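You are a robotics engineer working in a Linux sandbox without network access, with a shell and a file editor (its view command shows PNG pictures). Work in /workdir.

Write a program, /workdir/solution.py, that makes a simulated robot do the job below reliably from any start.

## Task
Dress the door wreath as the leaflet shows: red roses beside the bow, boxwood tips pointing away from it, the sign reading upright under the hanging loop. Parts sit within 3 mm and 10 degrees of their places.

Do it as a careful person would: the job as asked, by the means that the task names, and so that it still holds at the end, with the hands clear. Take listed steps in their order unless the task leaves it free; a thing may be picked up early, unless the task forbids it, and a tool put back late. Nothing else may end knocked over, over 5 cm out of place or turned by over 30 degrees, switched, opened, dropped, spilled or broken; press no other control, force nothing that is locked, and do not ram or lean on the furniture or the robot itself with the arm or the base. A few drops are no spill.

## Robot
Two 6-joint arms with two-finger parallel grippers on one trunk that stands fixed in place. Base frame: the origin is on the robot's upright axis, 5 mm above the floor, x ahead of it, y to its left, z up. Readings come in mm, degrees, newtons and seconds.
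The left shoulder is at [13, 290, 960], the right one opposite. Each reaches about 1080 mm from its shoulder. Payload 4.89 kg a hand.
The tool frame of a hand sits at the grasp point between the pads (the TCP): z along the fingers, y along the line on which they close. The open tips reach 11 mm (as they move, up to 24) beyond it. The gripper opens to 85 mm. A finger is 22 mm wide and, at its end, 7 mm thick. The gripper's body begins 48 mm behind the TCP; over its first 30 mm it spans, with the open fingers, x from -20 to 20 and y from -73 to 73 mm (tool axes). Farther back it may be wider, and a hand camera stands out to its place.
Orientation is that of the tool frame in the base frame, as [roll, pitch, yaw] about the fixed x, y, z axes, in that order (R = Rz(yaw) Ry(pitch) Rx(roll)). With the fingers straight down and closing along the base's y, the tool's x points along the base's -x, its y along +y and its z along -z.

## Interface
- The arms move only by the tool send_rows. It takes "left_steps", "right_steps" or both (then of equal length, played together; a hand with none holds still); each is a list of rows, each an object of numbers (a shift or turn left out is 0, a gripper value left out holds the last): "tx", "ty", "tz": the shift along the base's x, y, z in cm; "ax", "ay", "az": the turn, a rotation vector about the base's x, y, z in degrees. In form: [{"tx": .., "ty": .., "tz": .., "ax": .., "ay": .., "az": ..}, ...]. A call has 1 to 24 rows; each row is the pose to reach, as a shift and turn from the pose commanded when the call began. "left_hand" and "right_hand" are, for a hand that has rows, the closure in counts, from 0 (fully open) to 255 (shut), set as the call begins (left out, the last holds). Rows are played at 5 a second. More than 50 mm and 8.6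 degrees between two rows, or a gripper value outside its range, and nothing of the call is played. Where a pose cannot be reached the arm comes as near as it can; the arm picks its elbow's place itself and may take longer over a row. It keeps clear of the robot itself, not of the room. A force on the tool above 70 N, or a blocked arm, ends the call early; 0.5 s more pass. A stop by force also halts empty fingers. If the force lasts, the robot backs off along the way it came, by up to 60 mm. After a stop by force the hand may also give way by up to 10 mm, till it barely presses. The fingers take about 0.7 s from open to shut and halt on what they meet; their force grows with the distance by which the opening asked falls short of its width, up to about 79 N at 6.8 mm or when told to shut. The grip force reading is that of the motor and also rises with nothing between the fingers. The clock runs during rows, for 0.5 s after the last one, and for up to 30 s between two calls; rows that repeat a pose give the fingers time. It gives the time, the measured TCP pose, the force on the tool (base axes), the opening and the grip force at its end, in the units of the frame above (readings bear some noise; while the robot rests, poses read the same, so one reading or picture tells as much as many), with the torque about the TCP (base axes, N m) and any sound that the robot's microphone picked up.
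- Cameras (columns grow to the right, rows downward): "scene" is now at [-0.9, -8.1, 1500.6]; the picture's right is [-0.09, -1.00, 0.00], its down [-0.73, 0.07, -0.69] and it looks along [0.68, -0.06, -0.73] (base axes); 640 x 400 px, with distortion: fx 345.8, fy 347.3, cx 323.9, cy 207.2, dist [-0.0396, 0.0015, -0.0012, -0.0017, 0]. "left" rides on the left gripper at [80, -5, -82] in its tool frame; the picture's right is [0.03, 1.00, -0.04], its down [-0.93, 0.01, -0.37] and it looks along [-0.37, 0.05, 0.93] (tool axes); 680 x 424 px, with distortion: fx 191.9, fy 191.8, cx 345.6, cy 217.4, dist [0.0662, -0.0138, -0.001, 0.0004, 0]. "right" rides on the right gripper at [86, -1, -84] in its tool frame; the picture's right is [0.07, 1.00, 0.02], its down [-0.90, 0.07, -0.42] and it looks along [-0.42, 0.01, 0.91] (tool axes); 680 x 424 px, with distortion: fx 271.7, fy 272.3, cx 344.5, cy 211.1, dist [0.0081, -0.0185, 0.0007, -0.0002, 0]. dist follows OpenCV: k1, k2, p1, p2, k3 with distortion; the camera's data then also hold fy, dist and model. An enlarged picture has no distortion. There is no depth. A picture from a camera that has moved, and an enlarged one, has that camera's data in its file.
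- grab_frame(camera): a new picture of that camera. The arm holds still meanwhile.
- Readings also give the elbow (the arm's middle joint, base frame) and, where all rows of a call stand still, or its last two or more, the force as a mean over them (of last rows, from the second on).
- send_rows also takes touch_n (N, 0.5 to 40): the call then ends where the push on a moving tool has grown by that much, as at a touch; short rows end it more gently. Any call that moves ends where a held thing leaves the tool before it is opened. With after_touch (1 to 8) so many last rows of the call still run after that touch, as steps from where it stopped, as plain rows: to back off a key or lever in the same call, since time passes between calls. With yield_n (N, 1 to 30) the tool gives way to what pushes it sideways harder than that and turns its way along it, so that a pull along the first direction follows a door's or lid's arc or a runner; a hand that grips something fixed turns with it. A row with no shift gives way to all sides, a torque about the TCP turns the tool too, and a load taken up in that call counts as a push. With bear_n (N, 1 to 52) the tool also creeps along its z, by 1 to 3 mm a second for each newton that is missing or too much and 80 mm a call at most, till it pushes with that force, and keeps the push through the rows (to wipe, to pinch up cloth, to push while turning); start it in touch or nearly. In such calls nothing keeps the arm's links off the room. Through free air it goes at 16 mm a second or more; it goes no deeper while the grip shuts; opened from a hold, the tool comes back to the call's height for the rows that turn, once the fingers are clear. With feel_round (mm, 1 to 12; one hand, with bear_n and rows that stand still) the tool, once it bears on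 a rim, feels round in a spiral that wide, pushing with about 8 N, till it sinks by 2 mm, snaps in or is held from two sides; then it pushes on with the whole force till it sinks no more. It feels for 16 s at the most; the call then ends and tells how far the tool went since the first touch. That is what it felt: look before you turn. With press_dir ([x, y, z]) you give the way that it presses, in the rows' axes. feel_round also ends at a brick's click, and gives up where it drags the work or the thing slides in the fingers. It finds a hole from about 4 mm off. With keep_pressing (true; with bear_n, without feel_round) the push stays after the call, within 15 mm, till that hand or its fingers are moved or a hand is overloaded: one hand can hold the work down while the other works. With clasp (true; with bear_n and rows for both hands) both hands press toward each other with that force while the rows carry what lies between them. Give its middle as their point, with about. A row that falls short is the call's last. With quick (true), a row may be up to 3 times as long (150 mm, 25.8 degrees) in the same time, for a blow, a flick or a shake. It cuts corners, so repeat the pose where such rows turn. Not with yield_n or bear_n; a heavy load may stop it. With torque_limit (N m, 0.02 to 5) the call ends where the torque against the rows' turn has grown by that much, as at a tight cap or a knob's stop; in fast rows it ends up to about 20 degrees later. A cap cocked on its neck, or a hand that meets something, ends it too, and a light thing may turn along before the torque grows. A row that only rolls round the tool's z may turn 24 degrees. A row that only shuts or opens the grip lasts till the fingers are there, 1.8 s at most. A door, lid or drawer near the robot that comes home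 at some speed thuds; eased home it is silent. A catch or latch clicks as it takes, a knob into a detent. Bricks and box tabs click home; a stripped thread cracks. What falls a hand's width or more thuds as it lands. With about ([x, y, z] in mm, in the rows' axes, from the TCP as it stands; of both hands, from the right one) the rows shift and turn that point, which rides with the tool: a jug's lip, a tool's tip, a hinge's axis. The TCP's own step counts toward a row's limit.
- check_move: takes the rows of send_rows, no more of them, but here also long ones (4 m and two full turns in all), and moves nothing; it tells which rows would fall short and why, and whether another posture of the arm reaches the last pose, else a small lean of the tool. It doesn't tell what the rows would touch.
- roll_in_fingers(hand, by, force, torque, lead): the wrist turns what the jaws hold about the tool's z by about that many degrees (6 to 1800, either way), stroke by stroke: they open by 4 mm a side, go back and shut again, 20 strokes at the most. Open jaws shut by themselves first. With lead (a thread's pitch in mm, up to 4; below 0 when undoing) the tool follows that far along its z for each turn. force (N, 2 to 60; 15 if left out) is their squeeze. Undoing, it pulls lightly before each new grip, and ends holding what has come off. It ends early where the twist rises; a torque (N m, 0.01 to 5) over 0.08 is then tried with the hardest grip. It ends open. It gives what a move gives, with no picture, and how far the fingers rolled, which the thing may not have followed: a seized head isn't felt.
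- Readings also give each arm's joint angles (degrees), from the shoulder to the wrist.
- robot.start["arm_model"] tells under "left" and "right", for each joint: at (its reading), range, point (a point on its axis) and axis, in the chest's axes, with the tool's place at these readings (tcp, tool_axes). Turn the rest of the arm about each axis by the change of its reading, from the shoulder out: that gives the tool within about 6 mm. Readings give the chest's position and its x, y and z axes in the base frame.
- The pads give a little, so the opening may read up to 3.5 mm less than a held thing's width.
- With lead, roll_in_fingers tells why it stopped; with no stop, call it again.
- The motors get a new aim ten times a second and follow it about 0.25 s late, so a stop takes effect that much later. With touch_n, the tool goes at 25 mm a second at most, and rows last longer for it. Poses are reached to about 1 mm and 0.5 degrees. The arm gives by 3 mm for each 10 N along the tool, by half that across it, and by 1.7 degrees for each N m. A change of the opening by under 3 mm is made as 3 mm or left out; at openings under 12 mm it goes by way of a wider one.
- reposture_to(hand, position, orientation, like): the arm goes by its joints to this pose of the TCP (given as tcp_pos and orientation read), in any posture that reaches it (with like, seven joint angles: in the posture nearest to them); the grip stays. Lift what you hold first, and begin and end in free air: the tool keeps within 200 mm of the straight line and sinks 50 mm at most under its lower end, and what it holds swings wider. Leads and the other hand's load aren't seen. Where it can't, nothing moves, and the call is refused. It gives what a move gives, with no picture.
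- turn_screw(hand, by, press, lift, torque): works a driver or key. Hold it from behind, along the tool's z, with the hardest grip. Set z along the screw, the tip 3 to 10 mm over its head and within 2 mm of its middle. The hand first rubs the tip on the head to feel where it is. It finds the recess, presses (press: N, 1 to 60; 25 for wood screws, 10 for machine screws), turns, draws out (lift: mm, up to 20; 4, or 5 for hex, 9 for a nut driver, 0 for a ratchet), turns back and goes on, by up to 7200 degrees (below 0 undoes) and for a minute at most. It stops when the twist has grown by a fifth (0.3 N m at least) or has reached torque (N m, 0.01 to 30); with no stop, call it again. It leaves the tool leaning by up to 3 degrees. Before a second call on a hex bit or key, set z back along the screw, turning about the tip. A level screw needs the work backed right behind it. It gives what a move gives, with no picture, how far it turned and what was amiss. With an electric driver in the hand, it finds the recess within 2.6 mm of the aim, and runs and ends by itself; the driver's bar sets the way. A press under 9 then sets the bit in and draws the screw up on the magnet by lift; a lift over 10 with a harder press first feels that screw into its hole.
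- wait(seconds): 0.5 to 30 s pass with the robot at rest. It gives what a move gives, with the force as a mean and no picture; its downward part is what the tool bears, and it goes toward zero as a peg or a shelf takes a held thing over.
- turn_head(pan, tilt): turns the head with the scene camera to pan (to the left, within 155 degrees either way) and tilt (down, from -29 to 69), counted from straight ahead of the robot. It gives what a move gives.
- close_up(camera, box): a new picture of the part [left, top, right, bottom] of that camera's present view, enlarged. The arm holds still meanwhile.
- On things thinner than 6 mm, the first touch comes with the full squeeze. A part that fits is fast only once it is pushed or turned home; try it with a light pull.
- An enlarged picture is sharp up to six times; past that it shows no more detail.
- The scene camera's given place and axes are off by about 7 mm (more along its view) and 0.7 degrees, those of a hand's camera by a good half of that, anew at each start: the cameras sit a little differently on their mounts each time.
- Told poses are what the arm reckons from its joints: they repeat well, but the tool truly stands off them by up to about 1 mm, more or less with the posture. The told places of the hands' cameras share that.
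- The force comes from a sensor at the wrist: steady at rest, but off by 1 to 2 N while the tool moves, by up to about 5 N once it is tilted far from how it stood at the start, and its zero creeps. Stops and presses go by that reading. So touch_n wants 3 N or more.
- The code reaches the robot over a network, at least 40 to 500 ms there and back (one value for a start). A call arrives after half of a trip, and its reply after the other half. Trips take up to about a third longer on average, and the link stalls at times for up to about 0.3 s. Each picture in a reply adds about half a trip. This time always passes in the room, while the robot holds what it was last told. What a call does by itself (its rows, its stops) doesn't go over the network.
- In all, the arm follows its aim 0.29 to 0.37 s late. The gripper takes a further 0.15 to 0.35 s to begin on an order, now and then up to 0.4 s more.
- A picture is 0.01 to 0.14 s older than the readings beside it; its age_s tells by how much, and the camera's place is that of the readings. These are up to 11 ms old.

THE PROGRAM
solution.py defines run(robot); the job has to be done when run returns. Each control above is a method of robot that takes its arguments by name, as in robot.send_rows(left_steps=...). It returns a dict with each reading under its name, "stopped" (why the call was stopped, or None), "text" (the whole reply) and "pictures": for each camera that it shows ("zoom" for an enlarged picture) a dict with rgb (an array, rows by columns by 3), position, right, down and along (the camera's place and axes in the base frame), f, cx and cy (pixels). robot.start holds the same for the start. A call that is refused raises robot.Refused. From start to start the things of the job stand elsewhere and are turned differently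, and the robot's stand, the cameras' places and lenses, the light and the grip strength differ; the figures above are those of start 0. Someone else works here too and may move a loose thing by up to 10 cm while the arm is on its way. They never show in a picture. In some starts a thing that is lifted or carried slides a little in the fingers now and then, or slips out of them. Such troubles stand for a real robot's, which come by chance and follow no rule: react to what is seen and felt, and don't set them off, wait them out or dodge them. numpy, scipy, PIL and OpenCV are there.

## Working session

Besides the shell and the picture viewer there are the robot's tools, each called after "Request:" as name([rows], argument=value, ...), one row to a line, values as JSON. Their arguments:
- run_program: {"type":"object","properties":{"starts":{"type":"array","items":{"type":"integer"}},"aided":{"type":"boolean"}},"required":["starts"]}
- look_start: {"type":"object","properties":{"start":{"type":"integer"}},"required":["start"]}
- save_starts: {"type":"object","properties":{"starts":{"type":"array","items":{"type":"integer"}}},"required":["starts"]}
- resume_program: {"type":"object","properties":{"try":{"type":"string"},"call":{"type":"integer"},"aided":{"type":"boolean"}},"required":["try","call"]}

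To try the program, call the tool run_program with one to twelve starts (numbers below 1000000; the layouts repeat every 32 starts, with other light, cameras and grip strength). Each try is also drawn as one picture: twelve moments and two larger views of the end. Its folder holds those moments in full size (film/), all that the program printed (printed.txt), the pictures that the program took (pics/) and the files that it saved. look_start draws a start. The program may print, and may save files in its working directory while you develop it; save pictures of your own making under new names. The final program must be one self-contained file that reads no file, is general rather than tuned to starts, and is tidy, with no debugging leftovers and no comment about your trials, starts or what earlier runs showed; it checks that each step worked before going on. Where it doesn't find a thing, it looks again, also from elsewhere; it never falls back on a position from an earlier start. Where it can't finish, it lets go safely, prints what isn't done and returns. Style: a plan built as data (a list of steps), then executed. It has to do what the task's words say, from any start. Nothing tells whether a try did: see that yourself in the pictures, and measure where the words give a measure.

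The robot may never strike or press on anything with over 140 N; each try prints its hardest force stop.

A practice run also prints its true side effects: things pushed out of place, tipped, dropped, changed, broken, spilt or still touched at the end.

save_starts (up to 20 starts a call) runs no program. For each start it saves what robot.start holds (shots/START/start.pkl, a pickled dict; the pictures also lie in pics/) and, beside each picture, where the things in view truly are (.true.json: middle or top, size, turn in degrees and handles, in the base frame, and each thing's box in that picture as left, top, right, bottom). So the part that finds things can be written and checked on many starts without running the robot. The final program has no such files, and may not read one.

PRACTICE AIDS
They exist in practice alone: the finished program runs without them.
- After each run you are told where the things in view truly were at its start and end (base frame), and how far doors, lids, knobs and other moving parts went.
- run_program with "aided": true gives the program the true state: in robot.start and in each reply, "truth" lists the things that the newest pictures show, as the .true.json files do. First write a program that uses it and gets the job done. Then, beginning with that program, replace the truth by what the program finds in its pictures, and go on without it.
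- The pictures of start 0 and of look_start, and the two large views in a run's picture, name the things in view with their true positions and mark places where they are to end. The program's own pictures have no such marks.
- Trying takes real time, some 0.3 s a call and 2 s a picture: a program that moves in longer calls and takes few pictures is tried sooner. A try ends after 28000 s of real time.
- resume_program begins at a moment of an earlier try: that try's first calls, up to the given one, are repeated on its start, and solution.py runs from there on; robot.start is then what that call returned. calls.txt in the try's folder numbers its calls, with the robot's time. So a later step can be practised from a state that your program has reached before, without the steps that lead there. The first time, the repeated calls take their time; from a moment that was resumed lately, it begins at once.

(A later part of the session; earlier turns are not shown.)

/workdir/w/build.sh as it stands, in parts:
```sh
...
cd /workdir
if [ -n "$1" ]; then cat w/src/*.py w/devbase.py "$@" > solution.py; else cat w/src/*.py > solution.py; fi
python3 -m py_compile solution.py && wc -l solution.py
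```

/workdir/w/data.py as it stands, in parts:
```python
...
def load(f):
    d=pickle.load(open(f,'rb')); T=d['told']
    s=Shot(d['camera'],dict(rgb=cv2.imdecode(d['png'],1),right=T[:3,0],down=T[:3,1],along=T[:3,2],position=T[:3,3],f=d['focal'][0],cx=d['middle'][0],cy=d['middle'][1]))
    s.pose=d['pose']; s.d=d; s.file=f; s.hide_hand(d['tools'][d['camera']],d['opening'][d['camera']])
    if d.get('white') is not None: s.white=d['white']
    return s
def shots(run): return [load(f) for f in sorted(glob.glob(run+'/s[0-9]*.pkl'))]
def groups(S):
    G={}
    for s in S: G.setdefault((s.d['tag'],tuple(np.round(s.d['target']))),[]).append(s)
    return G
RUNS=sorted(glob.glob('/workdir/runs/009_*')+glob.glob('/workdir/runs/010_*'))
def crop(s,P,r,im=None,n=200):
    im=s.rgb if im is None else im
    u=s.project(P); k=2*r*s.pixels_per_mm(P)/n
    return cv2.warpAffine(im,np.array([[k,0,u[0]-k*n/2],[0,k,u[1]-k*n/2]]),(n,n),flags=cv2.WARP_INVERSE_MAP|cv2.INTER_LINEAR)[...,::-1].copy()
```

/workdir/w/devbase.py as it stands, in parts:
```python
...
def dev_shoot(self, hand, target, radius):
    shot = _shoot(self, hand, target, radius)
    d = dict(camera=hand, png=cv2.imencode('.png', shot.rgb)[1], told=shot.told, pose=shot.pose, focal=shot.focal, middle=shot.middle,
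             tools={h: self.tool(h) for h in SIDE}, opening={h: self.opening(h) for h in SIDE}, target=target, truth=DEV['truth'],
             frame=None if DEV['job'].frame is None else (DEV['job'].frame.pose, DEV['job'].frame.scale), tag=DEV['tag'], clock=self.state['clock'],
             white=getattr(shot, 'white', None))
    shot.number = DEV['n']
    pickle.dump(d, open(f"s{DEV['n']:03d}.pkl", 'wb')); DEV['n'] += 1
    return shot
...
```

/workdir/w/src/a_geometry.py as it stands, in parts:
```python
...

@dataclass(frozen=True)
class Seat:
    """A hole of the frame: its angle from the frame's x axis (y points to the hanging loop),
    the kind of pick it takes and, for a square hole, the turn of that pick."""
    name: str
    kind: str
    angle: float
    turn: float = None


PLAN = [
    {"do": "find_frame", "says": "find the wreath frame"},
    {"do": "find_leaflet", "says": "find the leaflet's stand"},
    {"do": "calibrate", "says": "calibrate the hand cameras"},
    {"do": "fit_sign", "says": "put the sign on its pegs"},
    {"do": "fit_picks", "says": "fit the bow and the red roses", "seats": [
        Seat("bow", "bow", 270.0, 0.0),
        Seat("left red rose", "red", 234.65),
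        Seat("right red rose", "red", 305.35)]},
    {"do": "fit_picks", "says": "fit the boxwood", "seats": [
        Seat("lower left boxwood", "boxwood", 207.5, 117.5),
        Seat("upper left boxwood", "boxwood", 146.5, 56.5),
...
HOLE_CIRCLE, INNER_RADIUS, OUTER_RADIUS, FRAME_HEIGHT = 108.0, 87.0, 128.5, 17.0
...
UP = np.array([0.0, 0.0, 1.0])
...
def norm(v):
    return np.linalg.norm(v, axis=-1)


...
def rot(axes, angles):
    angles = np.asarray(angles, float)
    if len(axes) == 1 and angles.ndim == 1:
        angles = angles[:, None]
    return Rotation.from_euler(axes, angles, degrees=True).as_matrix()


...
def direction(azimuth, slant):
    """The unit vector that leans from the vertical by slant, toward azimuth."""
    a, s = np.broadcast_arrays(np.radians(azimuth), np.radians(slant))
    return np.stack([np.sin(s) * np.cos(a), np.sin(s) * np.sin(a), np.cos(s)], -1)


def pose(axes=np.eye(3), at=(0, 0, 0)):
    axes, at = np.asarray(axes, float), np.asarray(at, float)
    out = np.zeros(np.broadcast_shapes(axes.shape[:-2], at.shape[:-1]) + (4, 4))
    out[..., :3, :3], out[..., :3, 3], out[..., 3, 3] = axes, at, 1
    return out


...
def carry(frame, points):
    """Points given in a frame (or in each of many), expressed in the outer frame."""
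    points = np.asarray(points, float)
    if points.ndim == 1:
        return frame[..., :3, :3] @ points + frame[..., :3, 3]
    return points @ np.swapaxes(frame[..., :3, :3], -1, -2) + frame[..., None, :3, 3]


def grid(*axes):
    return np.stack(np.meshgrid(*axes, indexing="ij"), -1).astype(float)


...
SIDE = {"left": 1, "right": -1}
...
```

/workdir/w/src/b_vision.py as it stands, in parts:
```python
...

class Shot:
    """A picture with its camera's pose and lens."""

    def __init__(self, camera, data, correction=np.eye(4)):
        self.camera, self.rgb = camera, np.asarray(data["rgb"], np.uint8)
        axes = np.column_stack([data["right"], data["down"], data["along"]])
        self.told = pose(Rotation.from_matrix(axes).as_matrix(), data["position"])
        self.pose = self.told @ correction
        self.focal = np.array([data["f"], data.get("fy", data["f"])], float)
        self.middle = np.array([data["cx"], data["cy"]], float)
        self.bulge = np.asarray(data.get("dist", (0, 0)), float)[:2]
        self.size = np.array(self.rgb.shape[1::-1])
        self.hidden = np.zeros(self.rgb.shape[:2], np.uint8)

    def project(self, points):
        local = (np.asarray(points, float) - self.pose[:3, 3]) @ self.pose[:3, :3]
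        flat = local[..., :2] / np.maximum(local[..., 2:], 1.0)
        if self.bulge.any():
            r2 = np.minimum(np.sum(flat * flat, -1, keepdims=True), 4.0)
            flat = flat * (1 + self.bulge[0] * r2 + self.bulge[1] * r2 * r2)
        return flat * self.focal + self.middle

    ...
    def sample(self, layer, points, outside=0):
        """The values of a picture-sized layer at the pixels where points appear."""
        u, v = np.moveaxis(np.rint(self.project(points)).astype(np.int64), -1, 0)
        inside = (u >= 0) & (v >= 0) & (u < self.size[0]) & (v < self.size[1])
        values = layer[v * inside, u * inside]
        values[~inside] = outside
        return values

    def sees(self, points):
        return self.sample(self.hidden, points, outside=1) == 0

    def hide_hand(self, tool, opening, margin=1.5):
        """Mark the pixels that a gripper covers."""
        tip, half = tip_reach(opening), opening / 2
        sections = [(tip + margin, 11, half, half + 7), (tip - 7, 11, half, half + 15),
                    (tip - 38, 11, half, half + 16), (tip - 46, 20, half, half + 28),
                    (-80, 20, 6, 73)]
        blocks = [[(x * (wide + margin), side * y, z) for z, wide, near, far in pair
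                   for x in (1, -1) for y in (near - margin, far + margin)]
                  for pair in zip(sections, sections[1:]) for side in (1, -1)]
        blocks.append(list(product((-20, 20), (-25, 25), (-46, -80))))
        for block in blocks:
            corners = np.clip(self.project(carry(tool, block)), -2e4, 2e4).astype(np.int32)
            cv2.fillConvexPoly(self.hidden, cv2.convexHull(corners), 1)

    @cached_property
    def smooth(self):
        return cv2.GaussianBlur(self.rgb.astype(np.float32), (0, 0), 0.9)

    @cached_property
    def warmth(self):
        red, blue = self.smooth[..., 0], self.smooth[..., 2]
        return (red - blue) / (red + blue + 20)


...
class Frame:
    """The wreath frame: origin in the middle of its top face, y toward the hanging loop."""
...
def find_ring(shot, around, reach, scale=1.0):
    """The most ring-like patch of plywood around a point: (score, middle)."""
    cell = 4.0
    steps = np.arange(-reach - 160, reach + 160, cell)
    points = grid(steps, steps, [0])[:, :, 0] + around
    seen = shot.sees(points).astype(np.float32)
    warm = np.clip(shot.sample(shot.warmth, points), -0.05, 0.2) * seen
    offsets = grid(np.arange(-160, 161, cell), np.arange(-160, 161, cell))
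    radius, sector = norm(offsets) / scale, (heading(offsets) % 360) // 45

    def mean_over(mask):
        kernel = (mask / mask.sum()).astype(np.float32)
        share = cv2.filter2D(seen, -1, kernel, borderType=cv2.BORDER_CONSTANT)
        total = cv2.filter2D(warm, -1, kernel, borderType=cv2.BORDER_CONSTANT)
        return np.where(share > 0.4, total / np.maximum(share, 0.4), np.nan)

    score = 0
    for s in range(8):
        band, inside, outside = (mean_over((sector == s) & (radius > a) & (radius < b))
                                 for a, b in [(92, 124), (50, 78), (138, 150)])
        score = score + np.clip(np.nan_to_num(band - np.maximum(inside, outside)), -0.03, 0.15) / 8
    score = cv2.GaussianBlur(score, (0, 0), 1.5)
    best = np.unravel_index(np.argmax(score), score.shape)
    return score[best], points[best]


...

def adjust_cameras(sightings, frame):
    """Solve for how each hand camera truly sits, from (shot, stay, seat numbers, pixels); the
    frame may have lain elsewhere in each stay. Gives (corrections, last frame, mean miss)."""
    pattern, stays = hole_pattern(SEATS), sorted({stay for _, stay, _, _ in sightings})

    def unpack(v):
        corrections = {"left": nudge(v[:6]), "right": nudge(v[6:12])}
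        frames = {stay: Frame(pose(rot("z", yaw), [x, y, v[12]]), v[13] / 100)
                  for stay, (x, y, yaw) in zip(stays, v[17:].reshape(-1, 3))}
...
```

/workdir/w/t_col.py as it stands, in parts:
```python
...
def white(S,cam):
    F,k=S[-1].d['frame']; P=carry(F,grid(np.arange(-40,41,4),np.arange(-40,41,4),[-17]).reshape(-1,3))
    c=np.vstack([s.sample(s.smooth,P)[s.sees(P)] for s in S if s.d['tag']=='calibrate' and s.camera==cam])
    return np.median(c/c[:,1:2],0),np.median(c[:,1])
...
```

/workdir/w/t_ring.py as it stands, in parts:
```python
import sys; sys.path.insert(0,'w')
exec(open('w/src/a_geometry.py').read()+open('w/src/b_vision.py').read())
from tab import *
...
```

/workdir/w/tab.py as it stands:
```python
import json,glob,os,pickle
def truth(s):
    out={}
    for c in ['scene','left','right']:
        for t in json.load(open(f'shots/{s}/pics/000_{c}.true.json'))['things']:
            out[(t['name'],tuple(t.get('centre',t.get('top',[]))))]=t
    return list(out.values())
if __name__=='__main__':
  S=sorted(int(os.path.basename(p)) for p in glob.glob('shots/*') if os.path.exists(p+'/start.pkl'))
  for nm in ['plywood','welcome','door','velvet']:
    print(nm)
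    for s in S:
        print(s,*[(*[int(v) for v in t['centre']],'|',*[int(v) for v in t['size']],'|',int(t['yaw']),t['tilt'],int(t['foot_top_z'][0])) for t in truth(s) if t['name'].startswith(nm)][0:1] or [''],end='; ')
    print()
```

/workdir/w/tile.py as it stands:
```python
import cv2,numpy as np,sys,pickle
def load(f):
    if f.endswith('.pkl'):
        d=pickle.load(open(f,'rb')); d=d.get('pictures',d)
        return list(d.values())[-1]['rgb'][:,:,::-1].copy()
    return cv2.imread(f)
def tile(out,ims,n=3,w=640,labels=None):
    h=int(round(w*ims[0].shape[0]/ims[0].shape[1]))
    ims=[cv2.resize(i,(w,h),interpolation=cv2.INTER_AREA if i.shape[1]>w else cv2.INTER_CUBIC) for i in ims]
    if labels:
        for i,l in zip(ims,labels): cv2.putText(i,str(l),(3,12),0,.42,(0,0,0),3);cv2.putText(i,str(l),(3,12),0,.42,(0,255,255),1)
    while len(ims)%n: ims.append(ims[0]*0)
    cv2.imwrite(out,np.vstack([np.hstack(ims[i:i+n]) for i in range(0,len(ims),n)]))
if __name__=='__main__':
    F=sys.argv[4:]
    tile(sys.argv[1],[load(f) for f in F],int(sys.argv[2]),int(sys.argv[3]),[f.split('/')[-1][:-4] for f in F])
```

View /workdir/w/a.png

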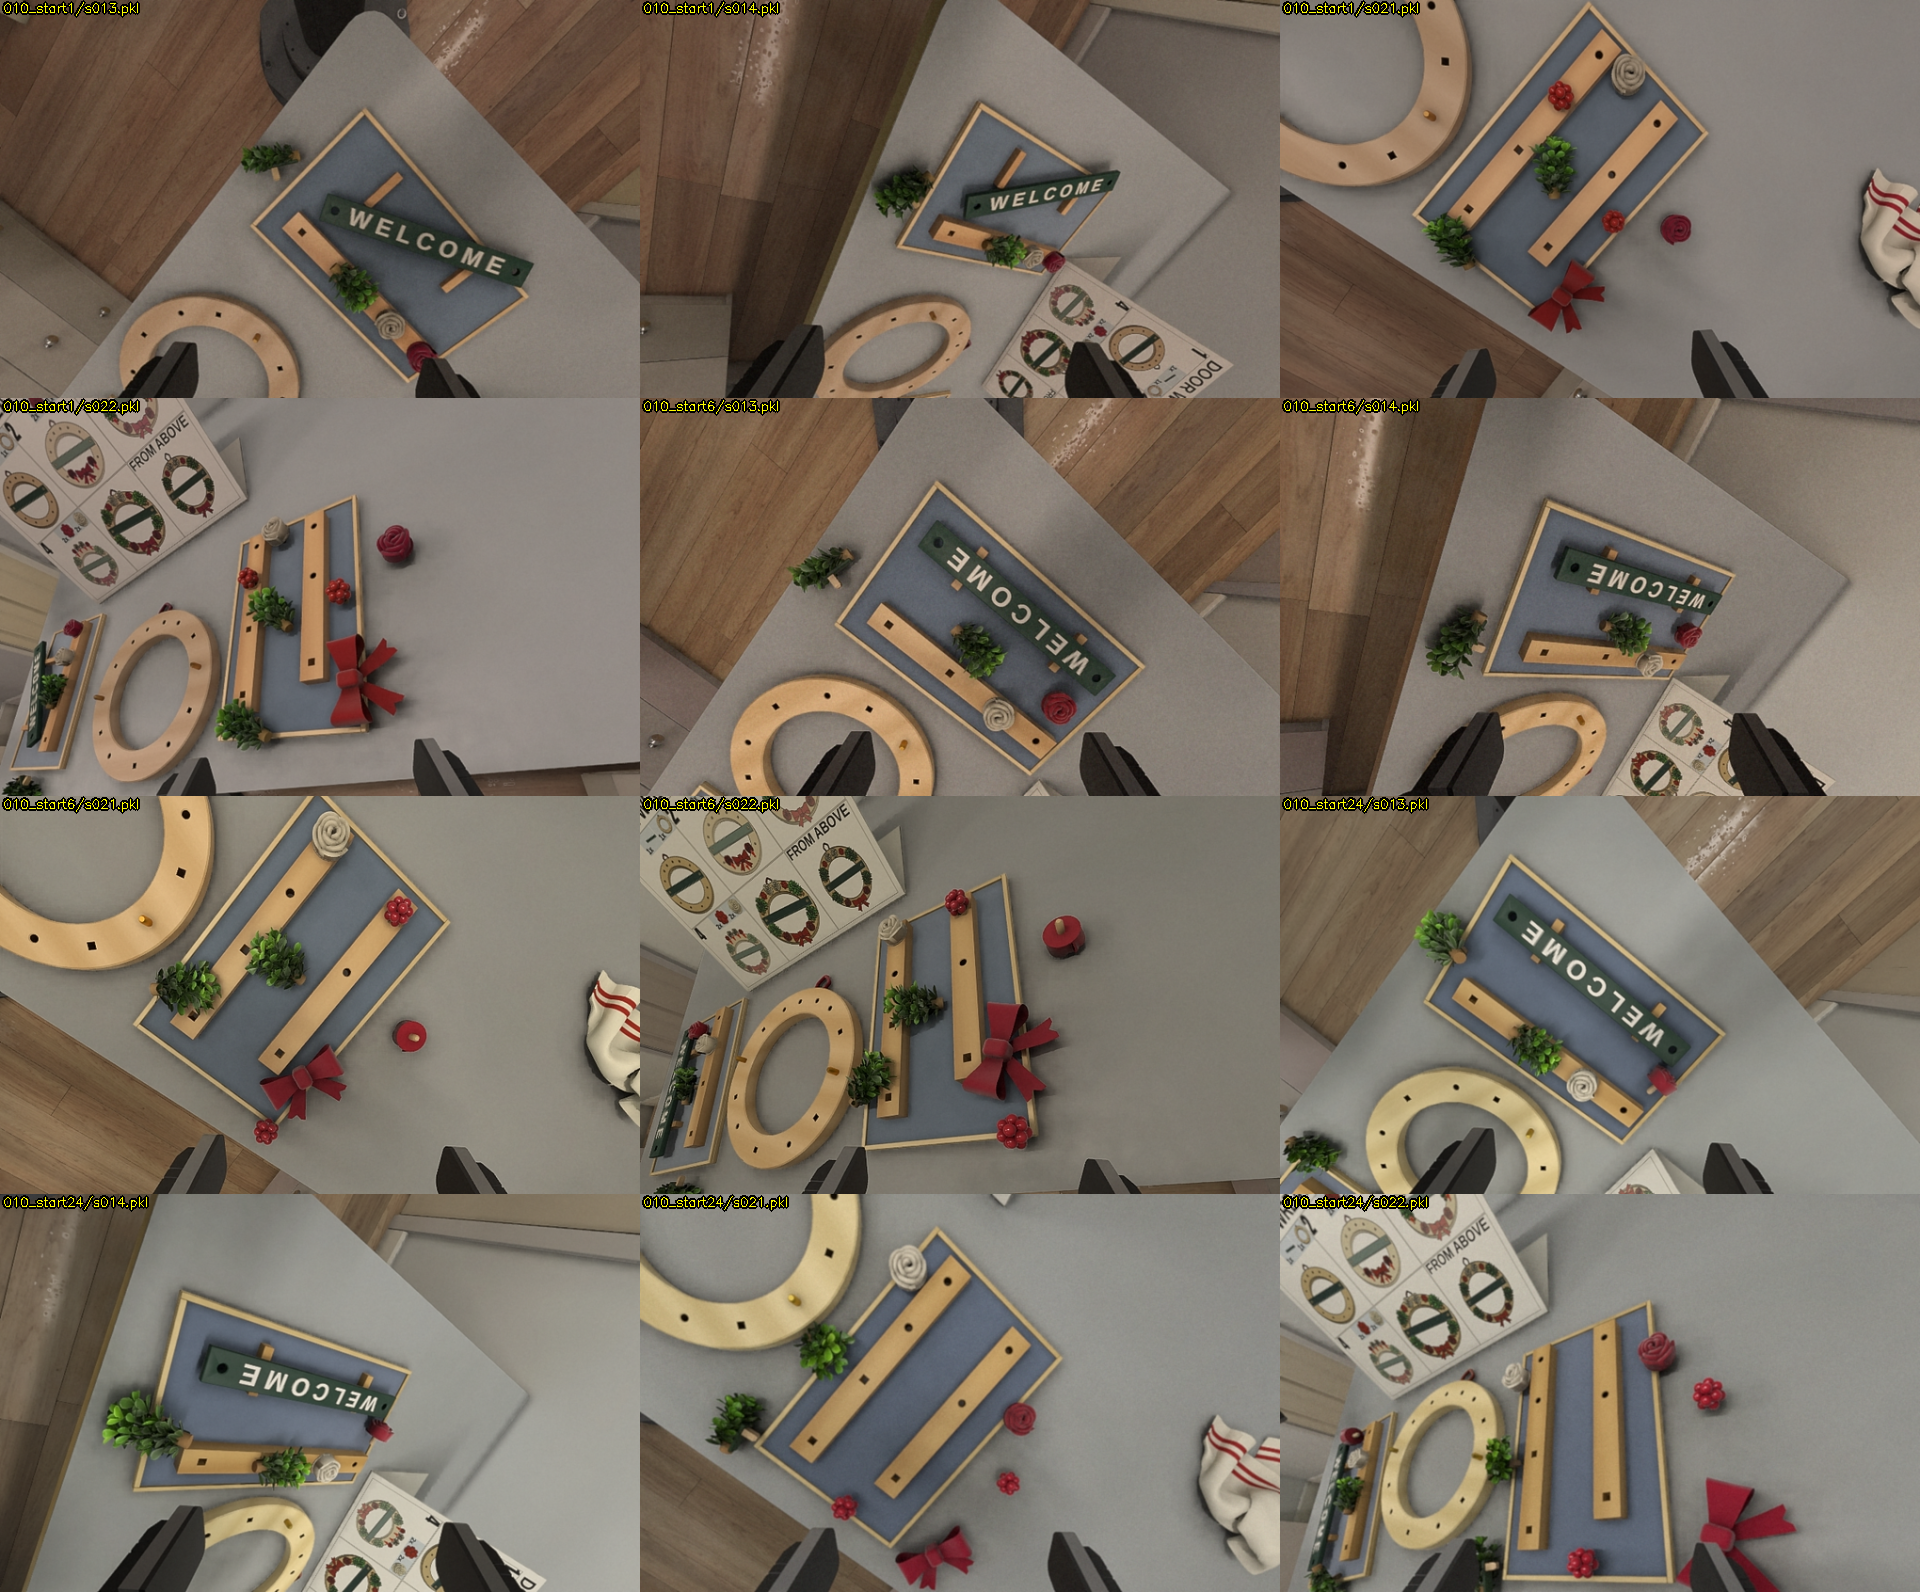

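```bash
cd /workdir; python3 - <<'E'
import sys; sys.path.insert(0,'w')
from data import *
ims=[];L=[]
for r in ['runs/010_start1','runs/010_start6','runs/009_start27']:
    S=shots(r)
    for (tag,P),g in groups(S).items():
        if tag[:3] in('cre','red','ber','vel','box') and len(g)==4:
            for s in g: ims.append(crop(s,np.array(P),50,n=160)); L.append(r[-2:]+tag[:3])
tile('w/a.png',ims,12,160,L)
E
ls runs/006_start0 | tr '\n' ' '; python3 w/tile.py w/b.png 4 480 $(ls runs/006_start0/*_box.pkl | grep -v bg_ | sed -n '1p;4p;7p;10p') $(ls runs/006_start0/*_bow.pkl | grep -v bg_| sed -n '1p;4p;7p;10p') $(ls runs/006_start0/*_berry.pkl | grep -v bg_| sed -n '1p;4p;7p;10p')
```

```text
000_wide.pkl 001_bg_right.pkl 002_own_box.pkl 003_box.pkl 004_box.pkl 005_box.pkl 006_box.pkl 007_box.pkl 008_box.pkl 009_box.pkl 010_box.pkl 011_box.pkl 012_box.pkl 013_box.pkl 014_box.pkl 015_own_cream.pkl 016_cream.pkl 017_cream.pkl 018_cream.pkl 019_cream.pkl 020_cream.pkl 021_cream.pkl 022_cream.pkl 023_cream.pkl 024_cream.pkl 025_cream.pkl 026_cream.pkl 027_cream.pkl 028_wide.pkl 029_bg_left.pkl 030_own_bow.pkl 031_bow.pkl 032_bow.pkl 033_bow.pkl 034_bow.pkl 035_bow.pkl 036_bow.pkl 037_bow.pkl 038_bow.pkl 039_bow.pkl 040_bow.pkl 041_bow.pkl 042_bow.pkl 043_own_berry.pkl 044_berry.pkl 045_hand.pkl 046_berry.pkl 047_berry.pkl 048_berry.pkl 049_hand.pkl 050_berry.pkl 051_berry.pkl 052_berry.pkl 053_hand.pkl 054_berry.pkl 055_berry.pkl 056_berry.pkl 057_berry.pkl 058_berry.pkl calls.txt film film.png pics printed.txt solution.py 
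```

View /workdir/w/a.png

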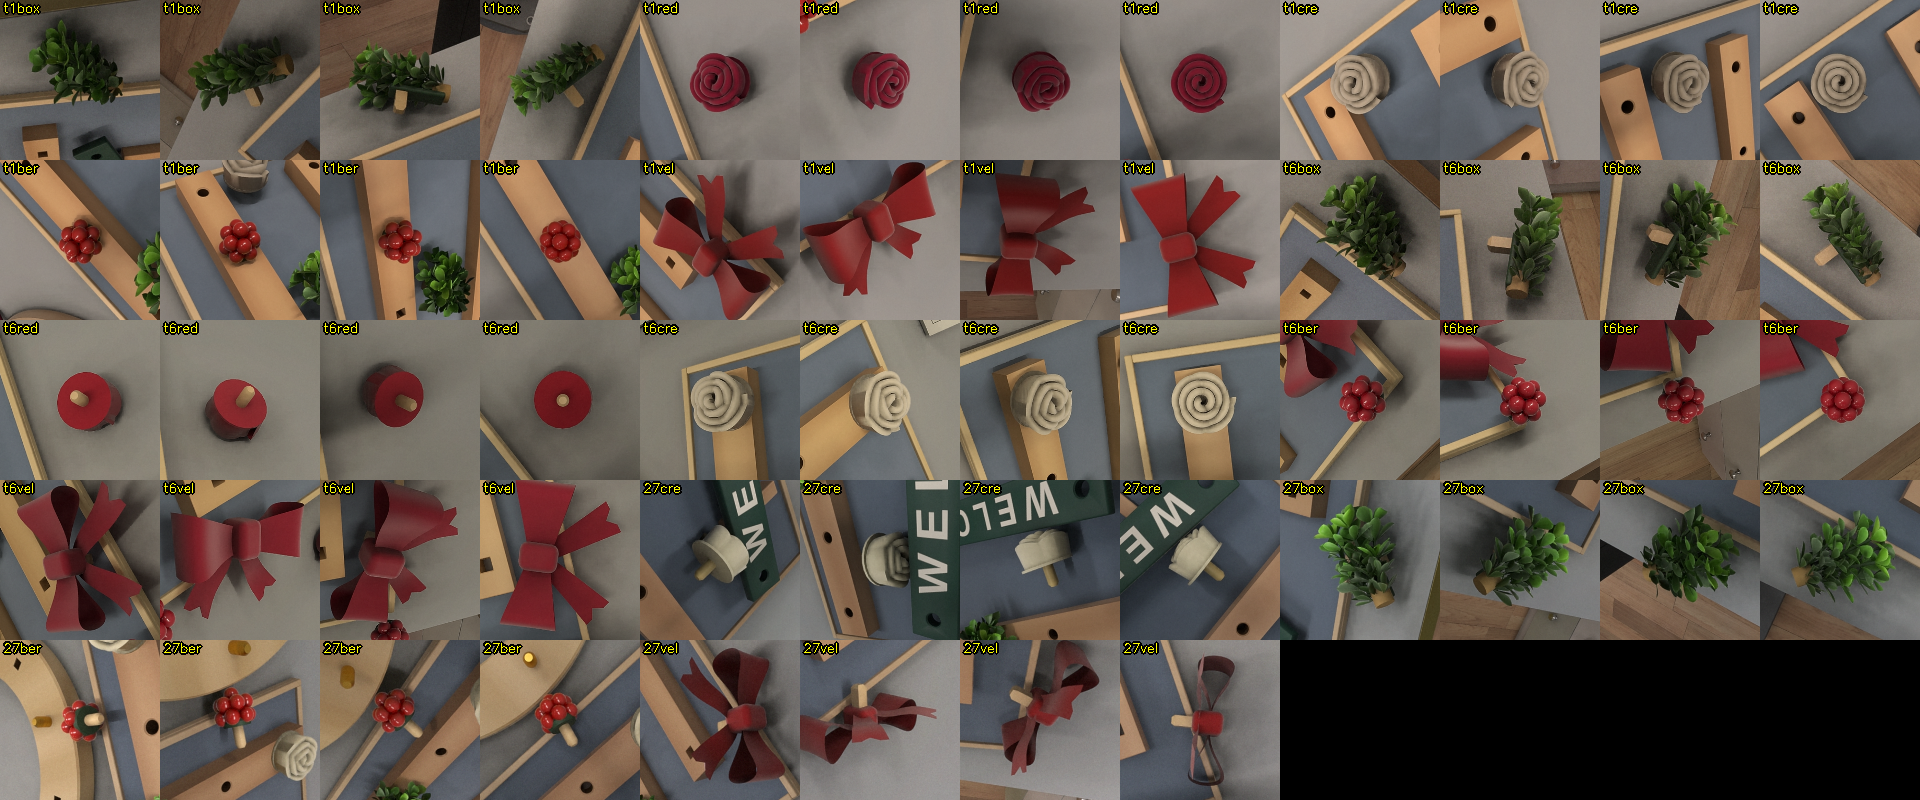

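View /workdir/w/b.png

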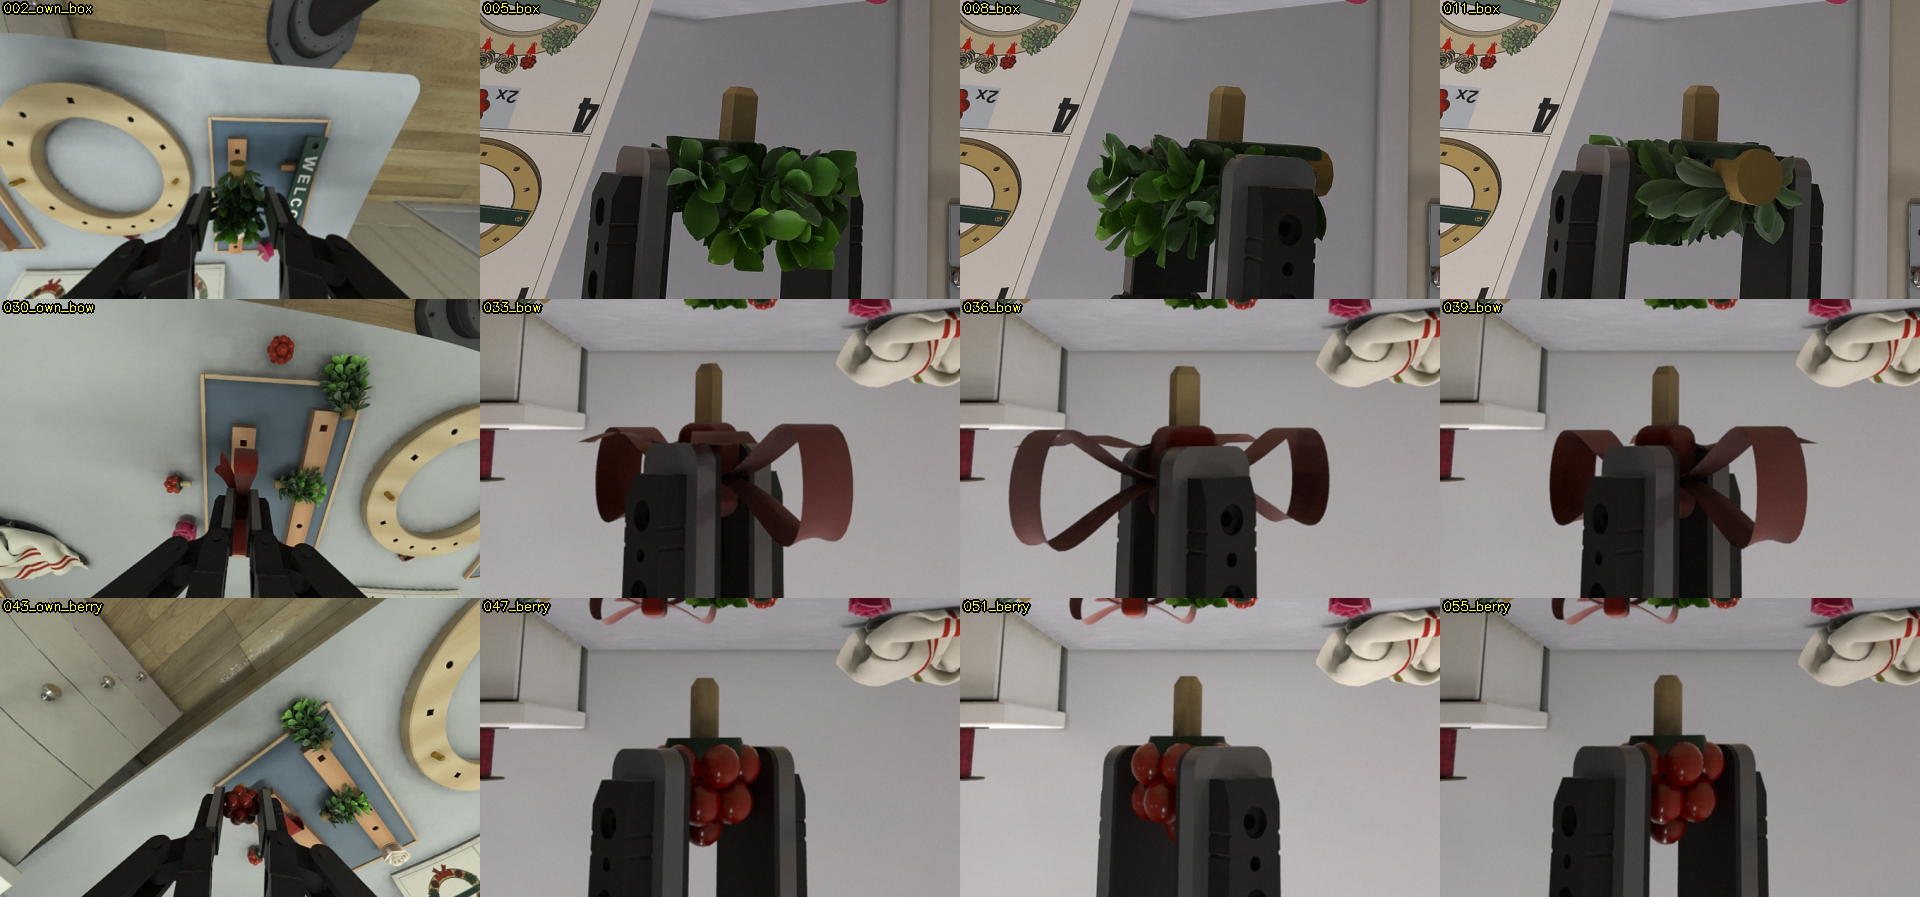

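```bash
cd /workdir
python3 - <<'E'
import sys; sys.path.insert(0,'w')
from t_col import *
# colour statistics for cream vs wood vs table per start, and sign
for r in RUNS:
    S=shots(r); W={c:white(S,c) for c in SIDE}
    def st(s,P):
        c=s.sample(s.smooth,P)[s.sees(P)]/W[s.camera][0]
        if not len(c): return np.zeros((0,4))
        h=cv2.cvtColor(c[None].astype(np.float32),cv2.COLOR_RGB2HSV)[0]
        return np.c_[(h[:,0]+90)%360-90,h[:,1]*100,100*h[:,2]/np.median(s.smooth.max(2)),100*(c[:,0]-c[:,2])/(c[:,0]+c[:,2]+10)]
    f=lambda H,cols:'/'.join(':'.join(str(int(v)) for v in np.percentile(H[:,c],[10,50,90])) for c in cols)
    o=r[-2:]
    G=groups(S)
    for (tag,P),g in sorted(G.items()):
        if tag[:3]=='cre': o+=' cre '+f(np.vstack([st(s,np.array(P)+np.random.randn(600,3)*4) for s in g]),[3,2])
        if tag[:3]=='wel':
            t=[t for t in g[0].d['truth'] if t['name']==tag][0]; k=t['size'][0]/243
            Q=carry(pose(rot('z',t['yaw']),t['centre']),grid([-96,-94,94,96],np.arange(-10,11),[4]).reshape(-1,3)*k)
            o+=' sign '+f(np.vstack([st(s,Q) for s in g]),[0,1,2])
    F,k=S[-1].d['frame']
    o+=' ring '+f(np.vstack([st(s,carry(F,direction(np.arange(360),90)*120*k)) for s in S[3:13]]),[3,2])
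    o+=' tab '+f(np.vstack([st(s,carry(F,direction(np.arange(360),90)*50*k-[0,0,17])) for s in S[3:13]]),[3])
    print(o)
E
```

```text
18 cre 7:8:11/63:129:160 sign 139:141:145/16:24:29/52:61:80 ring 17:21:24/106:123:141 tab 0:0:0
27 cre 9:10:13/84:169:196 sign 154:157:159/22:30:33/50:53:62 ring 16:20:23/107:131:144 tab 0:0:0
32 cre 11:13:16/64:91:109 sign 134:144:148/16:23:30/50:59:81 ring 12:20:23/85:103:123 tab 0:0:0
t1 cre 8:10:12/62:91:107 sign 140:145:149/19:23:30/45:47:56 ring 12:17:19/98:125:139 tab 0:0:0
14 cre 7:8:9/65:91:112 sign 159:162:165/16:22:27/60:63:72 ring 15:18:20/107:133:149 tab 0:0:0
19 cre 8:9:11/75:110:131 sign 147:150:154/17:24:32/56:61:75 ring 20:23:27/126:145:158 tab 0:0:0
t2 cre 10:15:31/75:99:117 sign 161:163:164/20:28:33/53:58:67 ring 19:22:25/112:134:151 tab 0:0:0
20 cre 6:7:8/72:102:119 sign 149:153:157/16:19:22/53:58:62 ring 15:17:19/111:140:153 tab 0:0:0
24 cre 5:6:8/90:125:148 sign 148:150:152/15:21:25/51:55:66 ring 15:17:19/131:150:163 tab 0:0:0
25 cre 7:8:10/79:101:121 sign 158:160:162/14:20:24/49:51:58 ring 18:20:23/124:140:149 tab 0:0:0
28 cre 7:8:11/88:121:147 sign 149:154:157/13:19:24/58:61:74 ring 1:26:30/97:142:159 tab 0:0:0
39 cre 7:8:9/73:105:125 sign 165:169:172/14:23:26/53:57:73 ring 18:21:24/104:127:144 tab 0:0:0
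t5 cre 8:9:11/78:111:130 sign 145:149:153/13:20:25/49:66:74 ring 8:17:19/102:126:141 tab 0:0:0
t6 cre 6:7:10/79:117:136 sign 143:148:153/15:23:27/47:54:66 ring 1:20:23/82:136:154 tab 0:0:0
63 cre 10:11:14/76:108:134 sign 138:141:144/16:25:27/44:48:53 ring 22:26:29/103:118:134 tab 0:0:0
```

```bash
cd /workdir; python3 - <<'E'
import re
p='w/src/b_vision.py'; s=open(p).read()
s=s.replace('''class Shot:
    """A picture with its camera's pose and lens."""

    def __init__(self, camera, data, correction=np.eye(4)):
        self.camera, self.rgb = camera, np.asarray(data["rgb"], np.uint8)
''','''@dataclass
class Tint:
    """How a camera renders the grey table, and how warm the plywood looks beside it."""
    grey: tuple = (1.0, 1.0, 1.0)
    wood: float = 0.2


def ramp(value, none, full):
    return np.clip((value - none) / (full - none), 0, 1)


def band(value, a, b, c, d):
    return np.minimum(ramp(value, a, b), ramp(value, d, c))


class Shot:
    """A picture with its camera's pose and lens."""

    def __init__(self, camera, data, correction=np.eye(4), tint=Tint()):
        self.camera, self.rgb, self.tint = camera, np.asarray(data["rgb"], np.uint8), tint
''')
s=s.replace('''        return cv2.GaussianBlur(self.rgb.astype(np.float32), (0, 0), 0.9)
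''','''        return cv2.GaussianBlur((self.rgb / self.tint.grey).astype(np.float32), (0, 0), 0.9)
''')
s=s.replace('''        return (red - blue) / (red + blue + 20)
''','''        return (red - blue) / (red + blue + 12)

    @cached_property
    def colours(self):
        """For each material, how much each pixel looks like it, from 0 to 1."""
        hue, saturation, value = cv2.split(cv2.cvtColor(self.smooth, cv2.COLOR_RGB2HSV))
        hue, vivid = (hue + 90) % 360 - 90, saturation * value / (value + 8)
        light, woodiness = value / np.median(value), self.warmth / self.tint.wood
        tan = band(hue, 12, 20, 55, 68)
        return {
            "red": band(hue, -40, -25, 10, 17) * ramp(vivid, 0.2, 0.36),
            "leaf": band(hue, 60, 75, 122, 135) * ramp(vivid, 0.1, 0.24),
            "cream": (band(hue, 5, 18, 58, 75) * ramp(self.warmth, 0.02, 0.045)
                      * ramp(woodiness, 0.88, 0.68) * ramp(light, 0.2, 0.4)),
            "wood": tan * ramp(woodiness, 0.55, 0.85),
            "paint": band(hue, 120, 132, 175, 190) * ramp(vivid, 0.05, 0.11) * ramp(light, 1.3, 1.0),
            "felt": band(hue, 180, 195, 245, 265) * ramp(vivid, 0.04, 0.1),
            "dark": ramp(light, 0.36, 0.2),
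            "grey": ramp(vivid, 0.085, 0.05) * ramp(light, 0.2, 0.36),
        }

    @cached_property
    def grain(self):
        """The strength of fine detail round each pixel."""
        shade = np.log(self.smooth.max(2) + 12)
        return abs(shade - cv2.GaussianBlur(shade, (0, 0), 2.5))
''')
s=s.replace('''        for block in blocks:
            corners = np.clip(self.project(carry(tool, block)), -2e4, 2e4).astype(np.int32)
            cv2.fillConvexPoly(self.hidden, cv2.convexHull(corners), 1)
''','''        for block in blocks:
            self.hide(carry(tool, block))
''')
s=s.replace('''    def hide_hand(self''','''    def outline(self, points):
        return cv2.convexHull(np.rint(np.clip(self.project(points), -2e4, 2e4)).astype(np.int32))

    def hide(self, points):
        """Mark the pixels that a convex body covers as telling nothing."""
        cv2.fillConvexPoly(self.hidden, self.outline(points), 1)

    def hide_hand(self''')
s=s.replace('''        band, inside, outside = (mean_over''','''        wood, inside, outside = (mean_over''').replace('np.nan_to_num(band - np','np.nan_to_num(wood - np')
s=s.replace('''def adjust_cameras(''','''def measure_tint(shots, frame):
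    """A camera's tint, from its untinted pictures of the bare frame."""
    def colours(radii, height):
        ring = direction(np.arange(0, 360, 5), 90)
        points = carry(frame.pose, frame.scale * np.vstack([r * ring + height * UP for r in radii]))
        return np.vstack([shot.sample(shot.smooth, points)[shot.sees(points)] for shot in shots])

    table = colours((15, 30, 45), -FRAME_HEIGHT) + 1
    grey = np.median(table / table[:, 1:2], axis=0)
    red, _, blue = (colours((96, 120), 0) / grey).T
    return Tint(grey, np.median((red - blue) / (red + blue + 12)))


def adjust_cameras(''')
open(p,'w').write(s)
p='w/data.py'; s=open(p).read()
s=s.replace("    if d.get('white') is not None: s.white=d['white']\n","    if d.get('tint') is not None: s.tint=Tint(*d['tint'])\n")
s=s.replace("def shots(run): return [load(f) for f in sorted(glob.glob(run+'/s[0-9]*.pkl'))]","""def shots(run):
    F=sorted(glob.glob(run+'/s[0-9]*.pkl')); S=[load(f) for f in F]
    if 'tint' not in S[-1].d:
        T={c:measure_tint([load(s.file) for s in S[3:13] if s.camera==c][:2],Frame(*S[-1].d['frame'])) for c in SIDE}
        for s in S: s.tint=T[s.camera]
    return S
def classes(s):
    C=s.colours; im=np.zeros(s.rgb.shape,np.float32)
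    for n,c in dict(red=(255,0,0),leaf=(0,255,0),cream=(255,255,255),wood=(200,140,0),paint=(0,200,200),felt=(0,0,200),grey=(70,70,70),dark=(60,0,80)).items(): im+=C[n][...,None]*np.array(c)
    return np.clip(im,0,255).astype(np.uint8)""")
open(p,'w').write(s)
p='w/devbase.py'; s=open(p).read()
s=s.replace("white=getattr(shot, 'white', None)","tint=(shot.tint.grey,shot.tint.wood), stand=self.room.stand if self.room else None")
open(p,'w').write(s)
E
python3 - <<'E'
import sys; sys.path.insert(0,'/workdir/w')
from data import *
ims=[];L=[]
for r in RUNS:
    S=shots(r); s=[s for s in S if s.d['tag']=='survey'][0]
    ims.append(classes(s)[...,::-1].copy()); L.append(s.file[14:])
tile('/workdir/w/a.png',ims,4,480,L)
E
```

```text
(no output)
```

View /workdir/w/a.png

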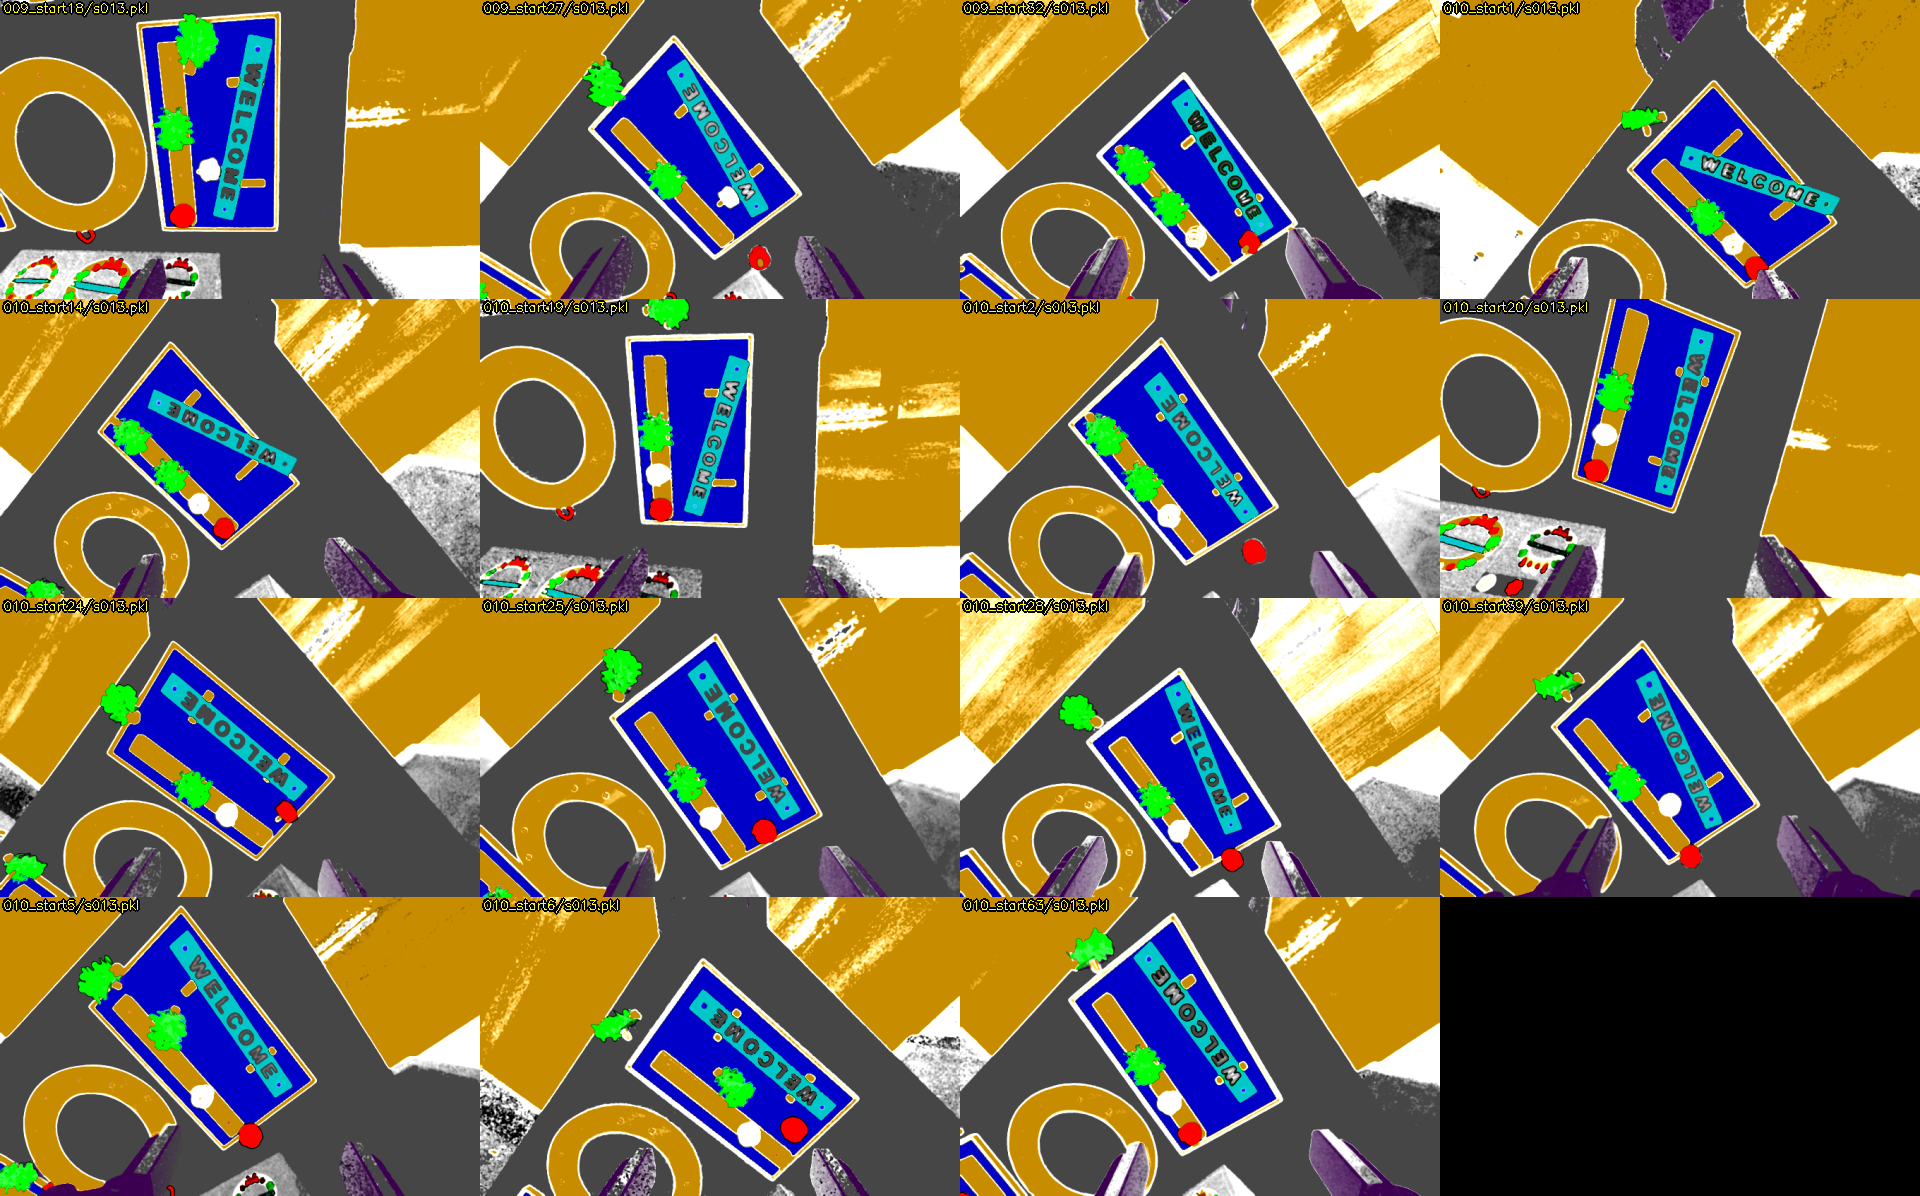

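```bash
cd /workdir; cat > w/mkcases.py <<'E'
import sys; sys.path.insert(0,'/workdir/w')
from data import *
cases=[]
for r in RUNS:
    S=shots(r)
    for (tag,P),g in groups(S).items():
        if tag[:3] in('cre','red','ber','vel','box','wel'):
            tr=[min([t for t in (s.d['truth'] or []) if t['name']==tag] or [None],key=lambda t:t and norm(np.array(t['centre'])-P)) for s in g]
            tr=[t for t in tr if t]
            if not tr: continue
            t=min(tr,key=lambda t:norm(np.array(t['centre'])-P))
            cases.append(dict(run=r[-2:],kind=dict(cre='cream',red='red',ber='berry',vel='bow',box='boxwood',wel='sign')[tag[:3]],files=[s.file for s in g],tint=(g[0].tint.grey,g[0].tint.wood),truth=t,frame=g[0].d['frame'],P=np.array(P)))
pickle.dump(cases,open('/workdir/w/cases.pkl','wb'))
for k in('cream','red','berry','bow','boxwood','sign'): print(k,[(c['run'],c['truth']['tilt']) for c in cases if c['kind']==k])
E
python3 w/mkcases.py; cat >> w/data.py <<'E'
def case_shots(c):
    S=[load(f) for f in c['files']]
    for s in S: s.tint=Tint(*c['tint'])
    return S
def cases(kind=None): return [c for c in pickle.load(open('/workdir/w/cases.pkl','rb')) if kind in(None,c['kind'])]
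E
python3 - <<'E'
import sys; sys.path.insert(0,'/workdir/w')
from data import *
# rectified top views in part frame + side views from run 006
ims=[]
def rect(s,T,ax,k=1,z=0,r=50,n=500):
    a=np.linspace(-r,r,n); G=grid(a[::-1],a)  # rows: second axis
    P=np.zeros((n,n,3)); P[...,ax[0]]=G[...,1]; P[...,ax[1]]=G[...,0]; P[...,3-sum(ax)]=z
    u=s.project(carry(T,P.reshape(-1,3)*k)).reshape(n,n,2).astype(np.float32)
    im=cv2.remap(s.rgb,u[...,0],u[...,1],cv2.INTER_LINEAR)[...,::-1]; im=(255*(im/255.)**.7).astype(np.uint8).copy()
    for v in range(-40,41,10):
        for w in range(-40,41,10): cv2.circle(im,(int((v+r)*n/2/r),int((w+r)*n/2/r)),3 if v==w==0 else 1,(255,255,0),-1)
    return im
for kind in('bow','boxwood'):
    for c in [c for c in cases(kind) if c['truth']['tilt']==0][:2]:
        t=c['truth']; ims.append(rect(case_shots(c)[3],pose(rot('z',t['yaw']),t['centre']),(0,1),c['frame'][1],z=0))
for kind,run in (('bow','27'),('boxwood','t6'),('boxwood','t1'),('berry','27')):
    c=[c for c in cases(kind) if c['run']==run][0]; t=c['truth']; ims.append(rect(case_shots(c)[3],pose(rot('z',t['yaw']),t['centre']),(0,1),c['frame'][1],z=0))
tile('/workdir/w/a.png',ims,4,480)
E
```

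```text
cream [('18', 74), ('27', 89), ('32', 0), ('t1', 0), ('14', 0), ('19', 0), ('t2', 180), ('20', 0), ('24', 0), ('25', 35), ('28', 0), ('39', 0), ('t5', 0), ('t6', 0), ('63', 0)]
red [('18', 0), ('27', 180), ('32', 131), ('t1', 0), ('14', 0), ('19', 0), ('t2', 42), ('20', 0), ('24', 90), ('25', 0), ('28', 0), ('39', 0), ('t5', 0), ('t6', 180), ('63', 34)]
berry [('18', 0), ('27', 109), ('32', 0), ('t1', 0), ('14', 0), ('19', 0), ('t2', 0), ('20', 0), ('24', 0), ('25', 139), ('28', 90), ('39', 90), ('t5', 144), ('t6', 0), ('63', 139)]
bow [('18', 28), ('27', 90), ('32', 0), ('t1', 0), ('14', 37), ('19', 41), ('t2', 0), ('20', 0), ('24', 0), ('25', 0), ('28', 0), ('39', 0), ('t5', 22), ('t6', 0), ('63', 19)]
boxwood [('18', 24), ('27', 7), ('32', 36), ('t1', 90), ('14', 90), ('19', 36), ('t2', 24), ('20', 90), ('24', 90), ('25', 35), ('28', 24), ('39', 90), ('39', 90), ('t5', 39), ('t6', 90), ('63', 90), ('63', 90)]
sign [('18', 0), ('27', 0), ('32', 0), ('t1', 0), ('14', 0), ('19', 0), ('t2', 0), ('20', 0), ('24', 0), ('25', 0), ('28', 0), ('39', 0), ('t5', 0), ('t6', 0), ('63', 0)]
```

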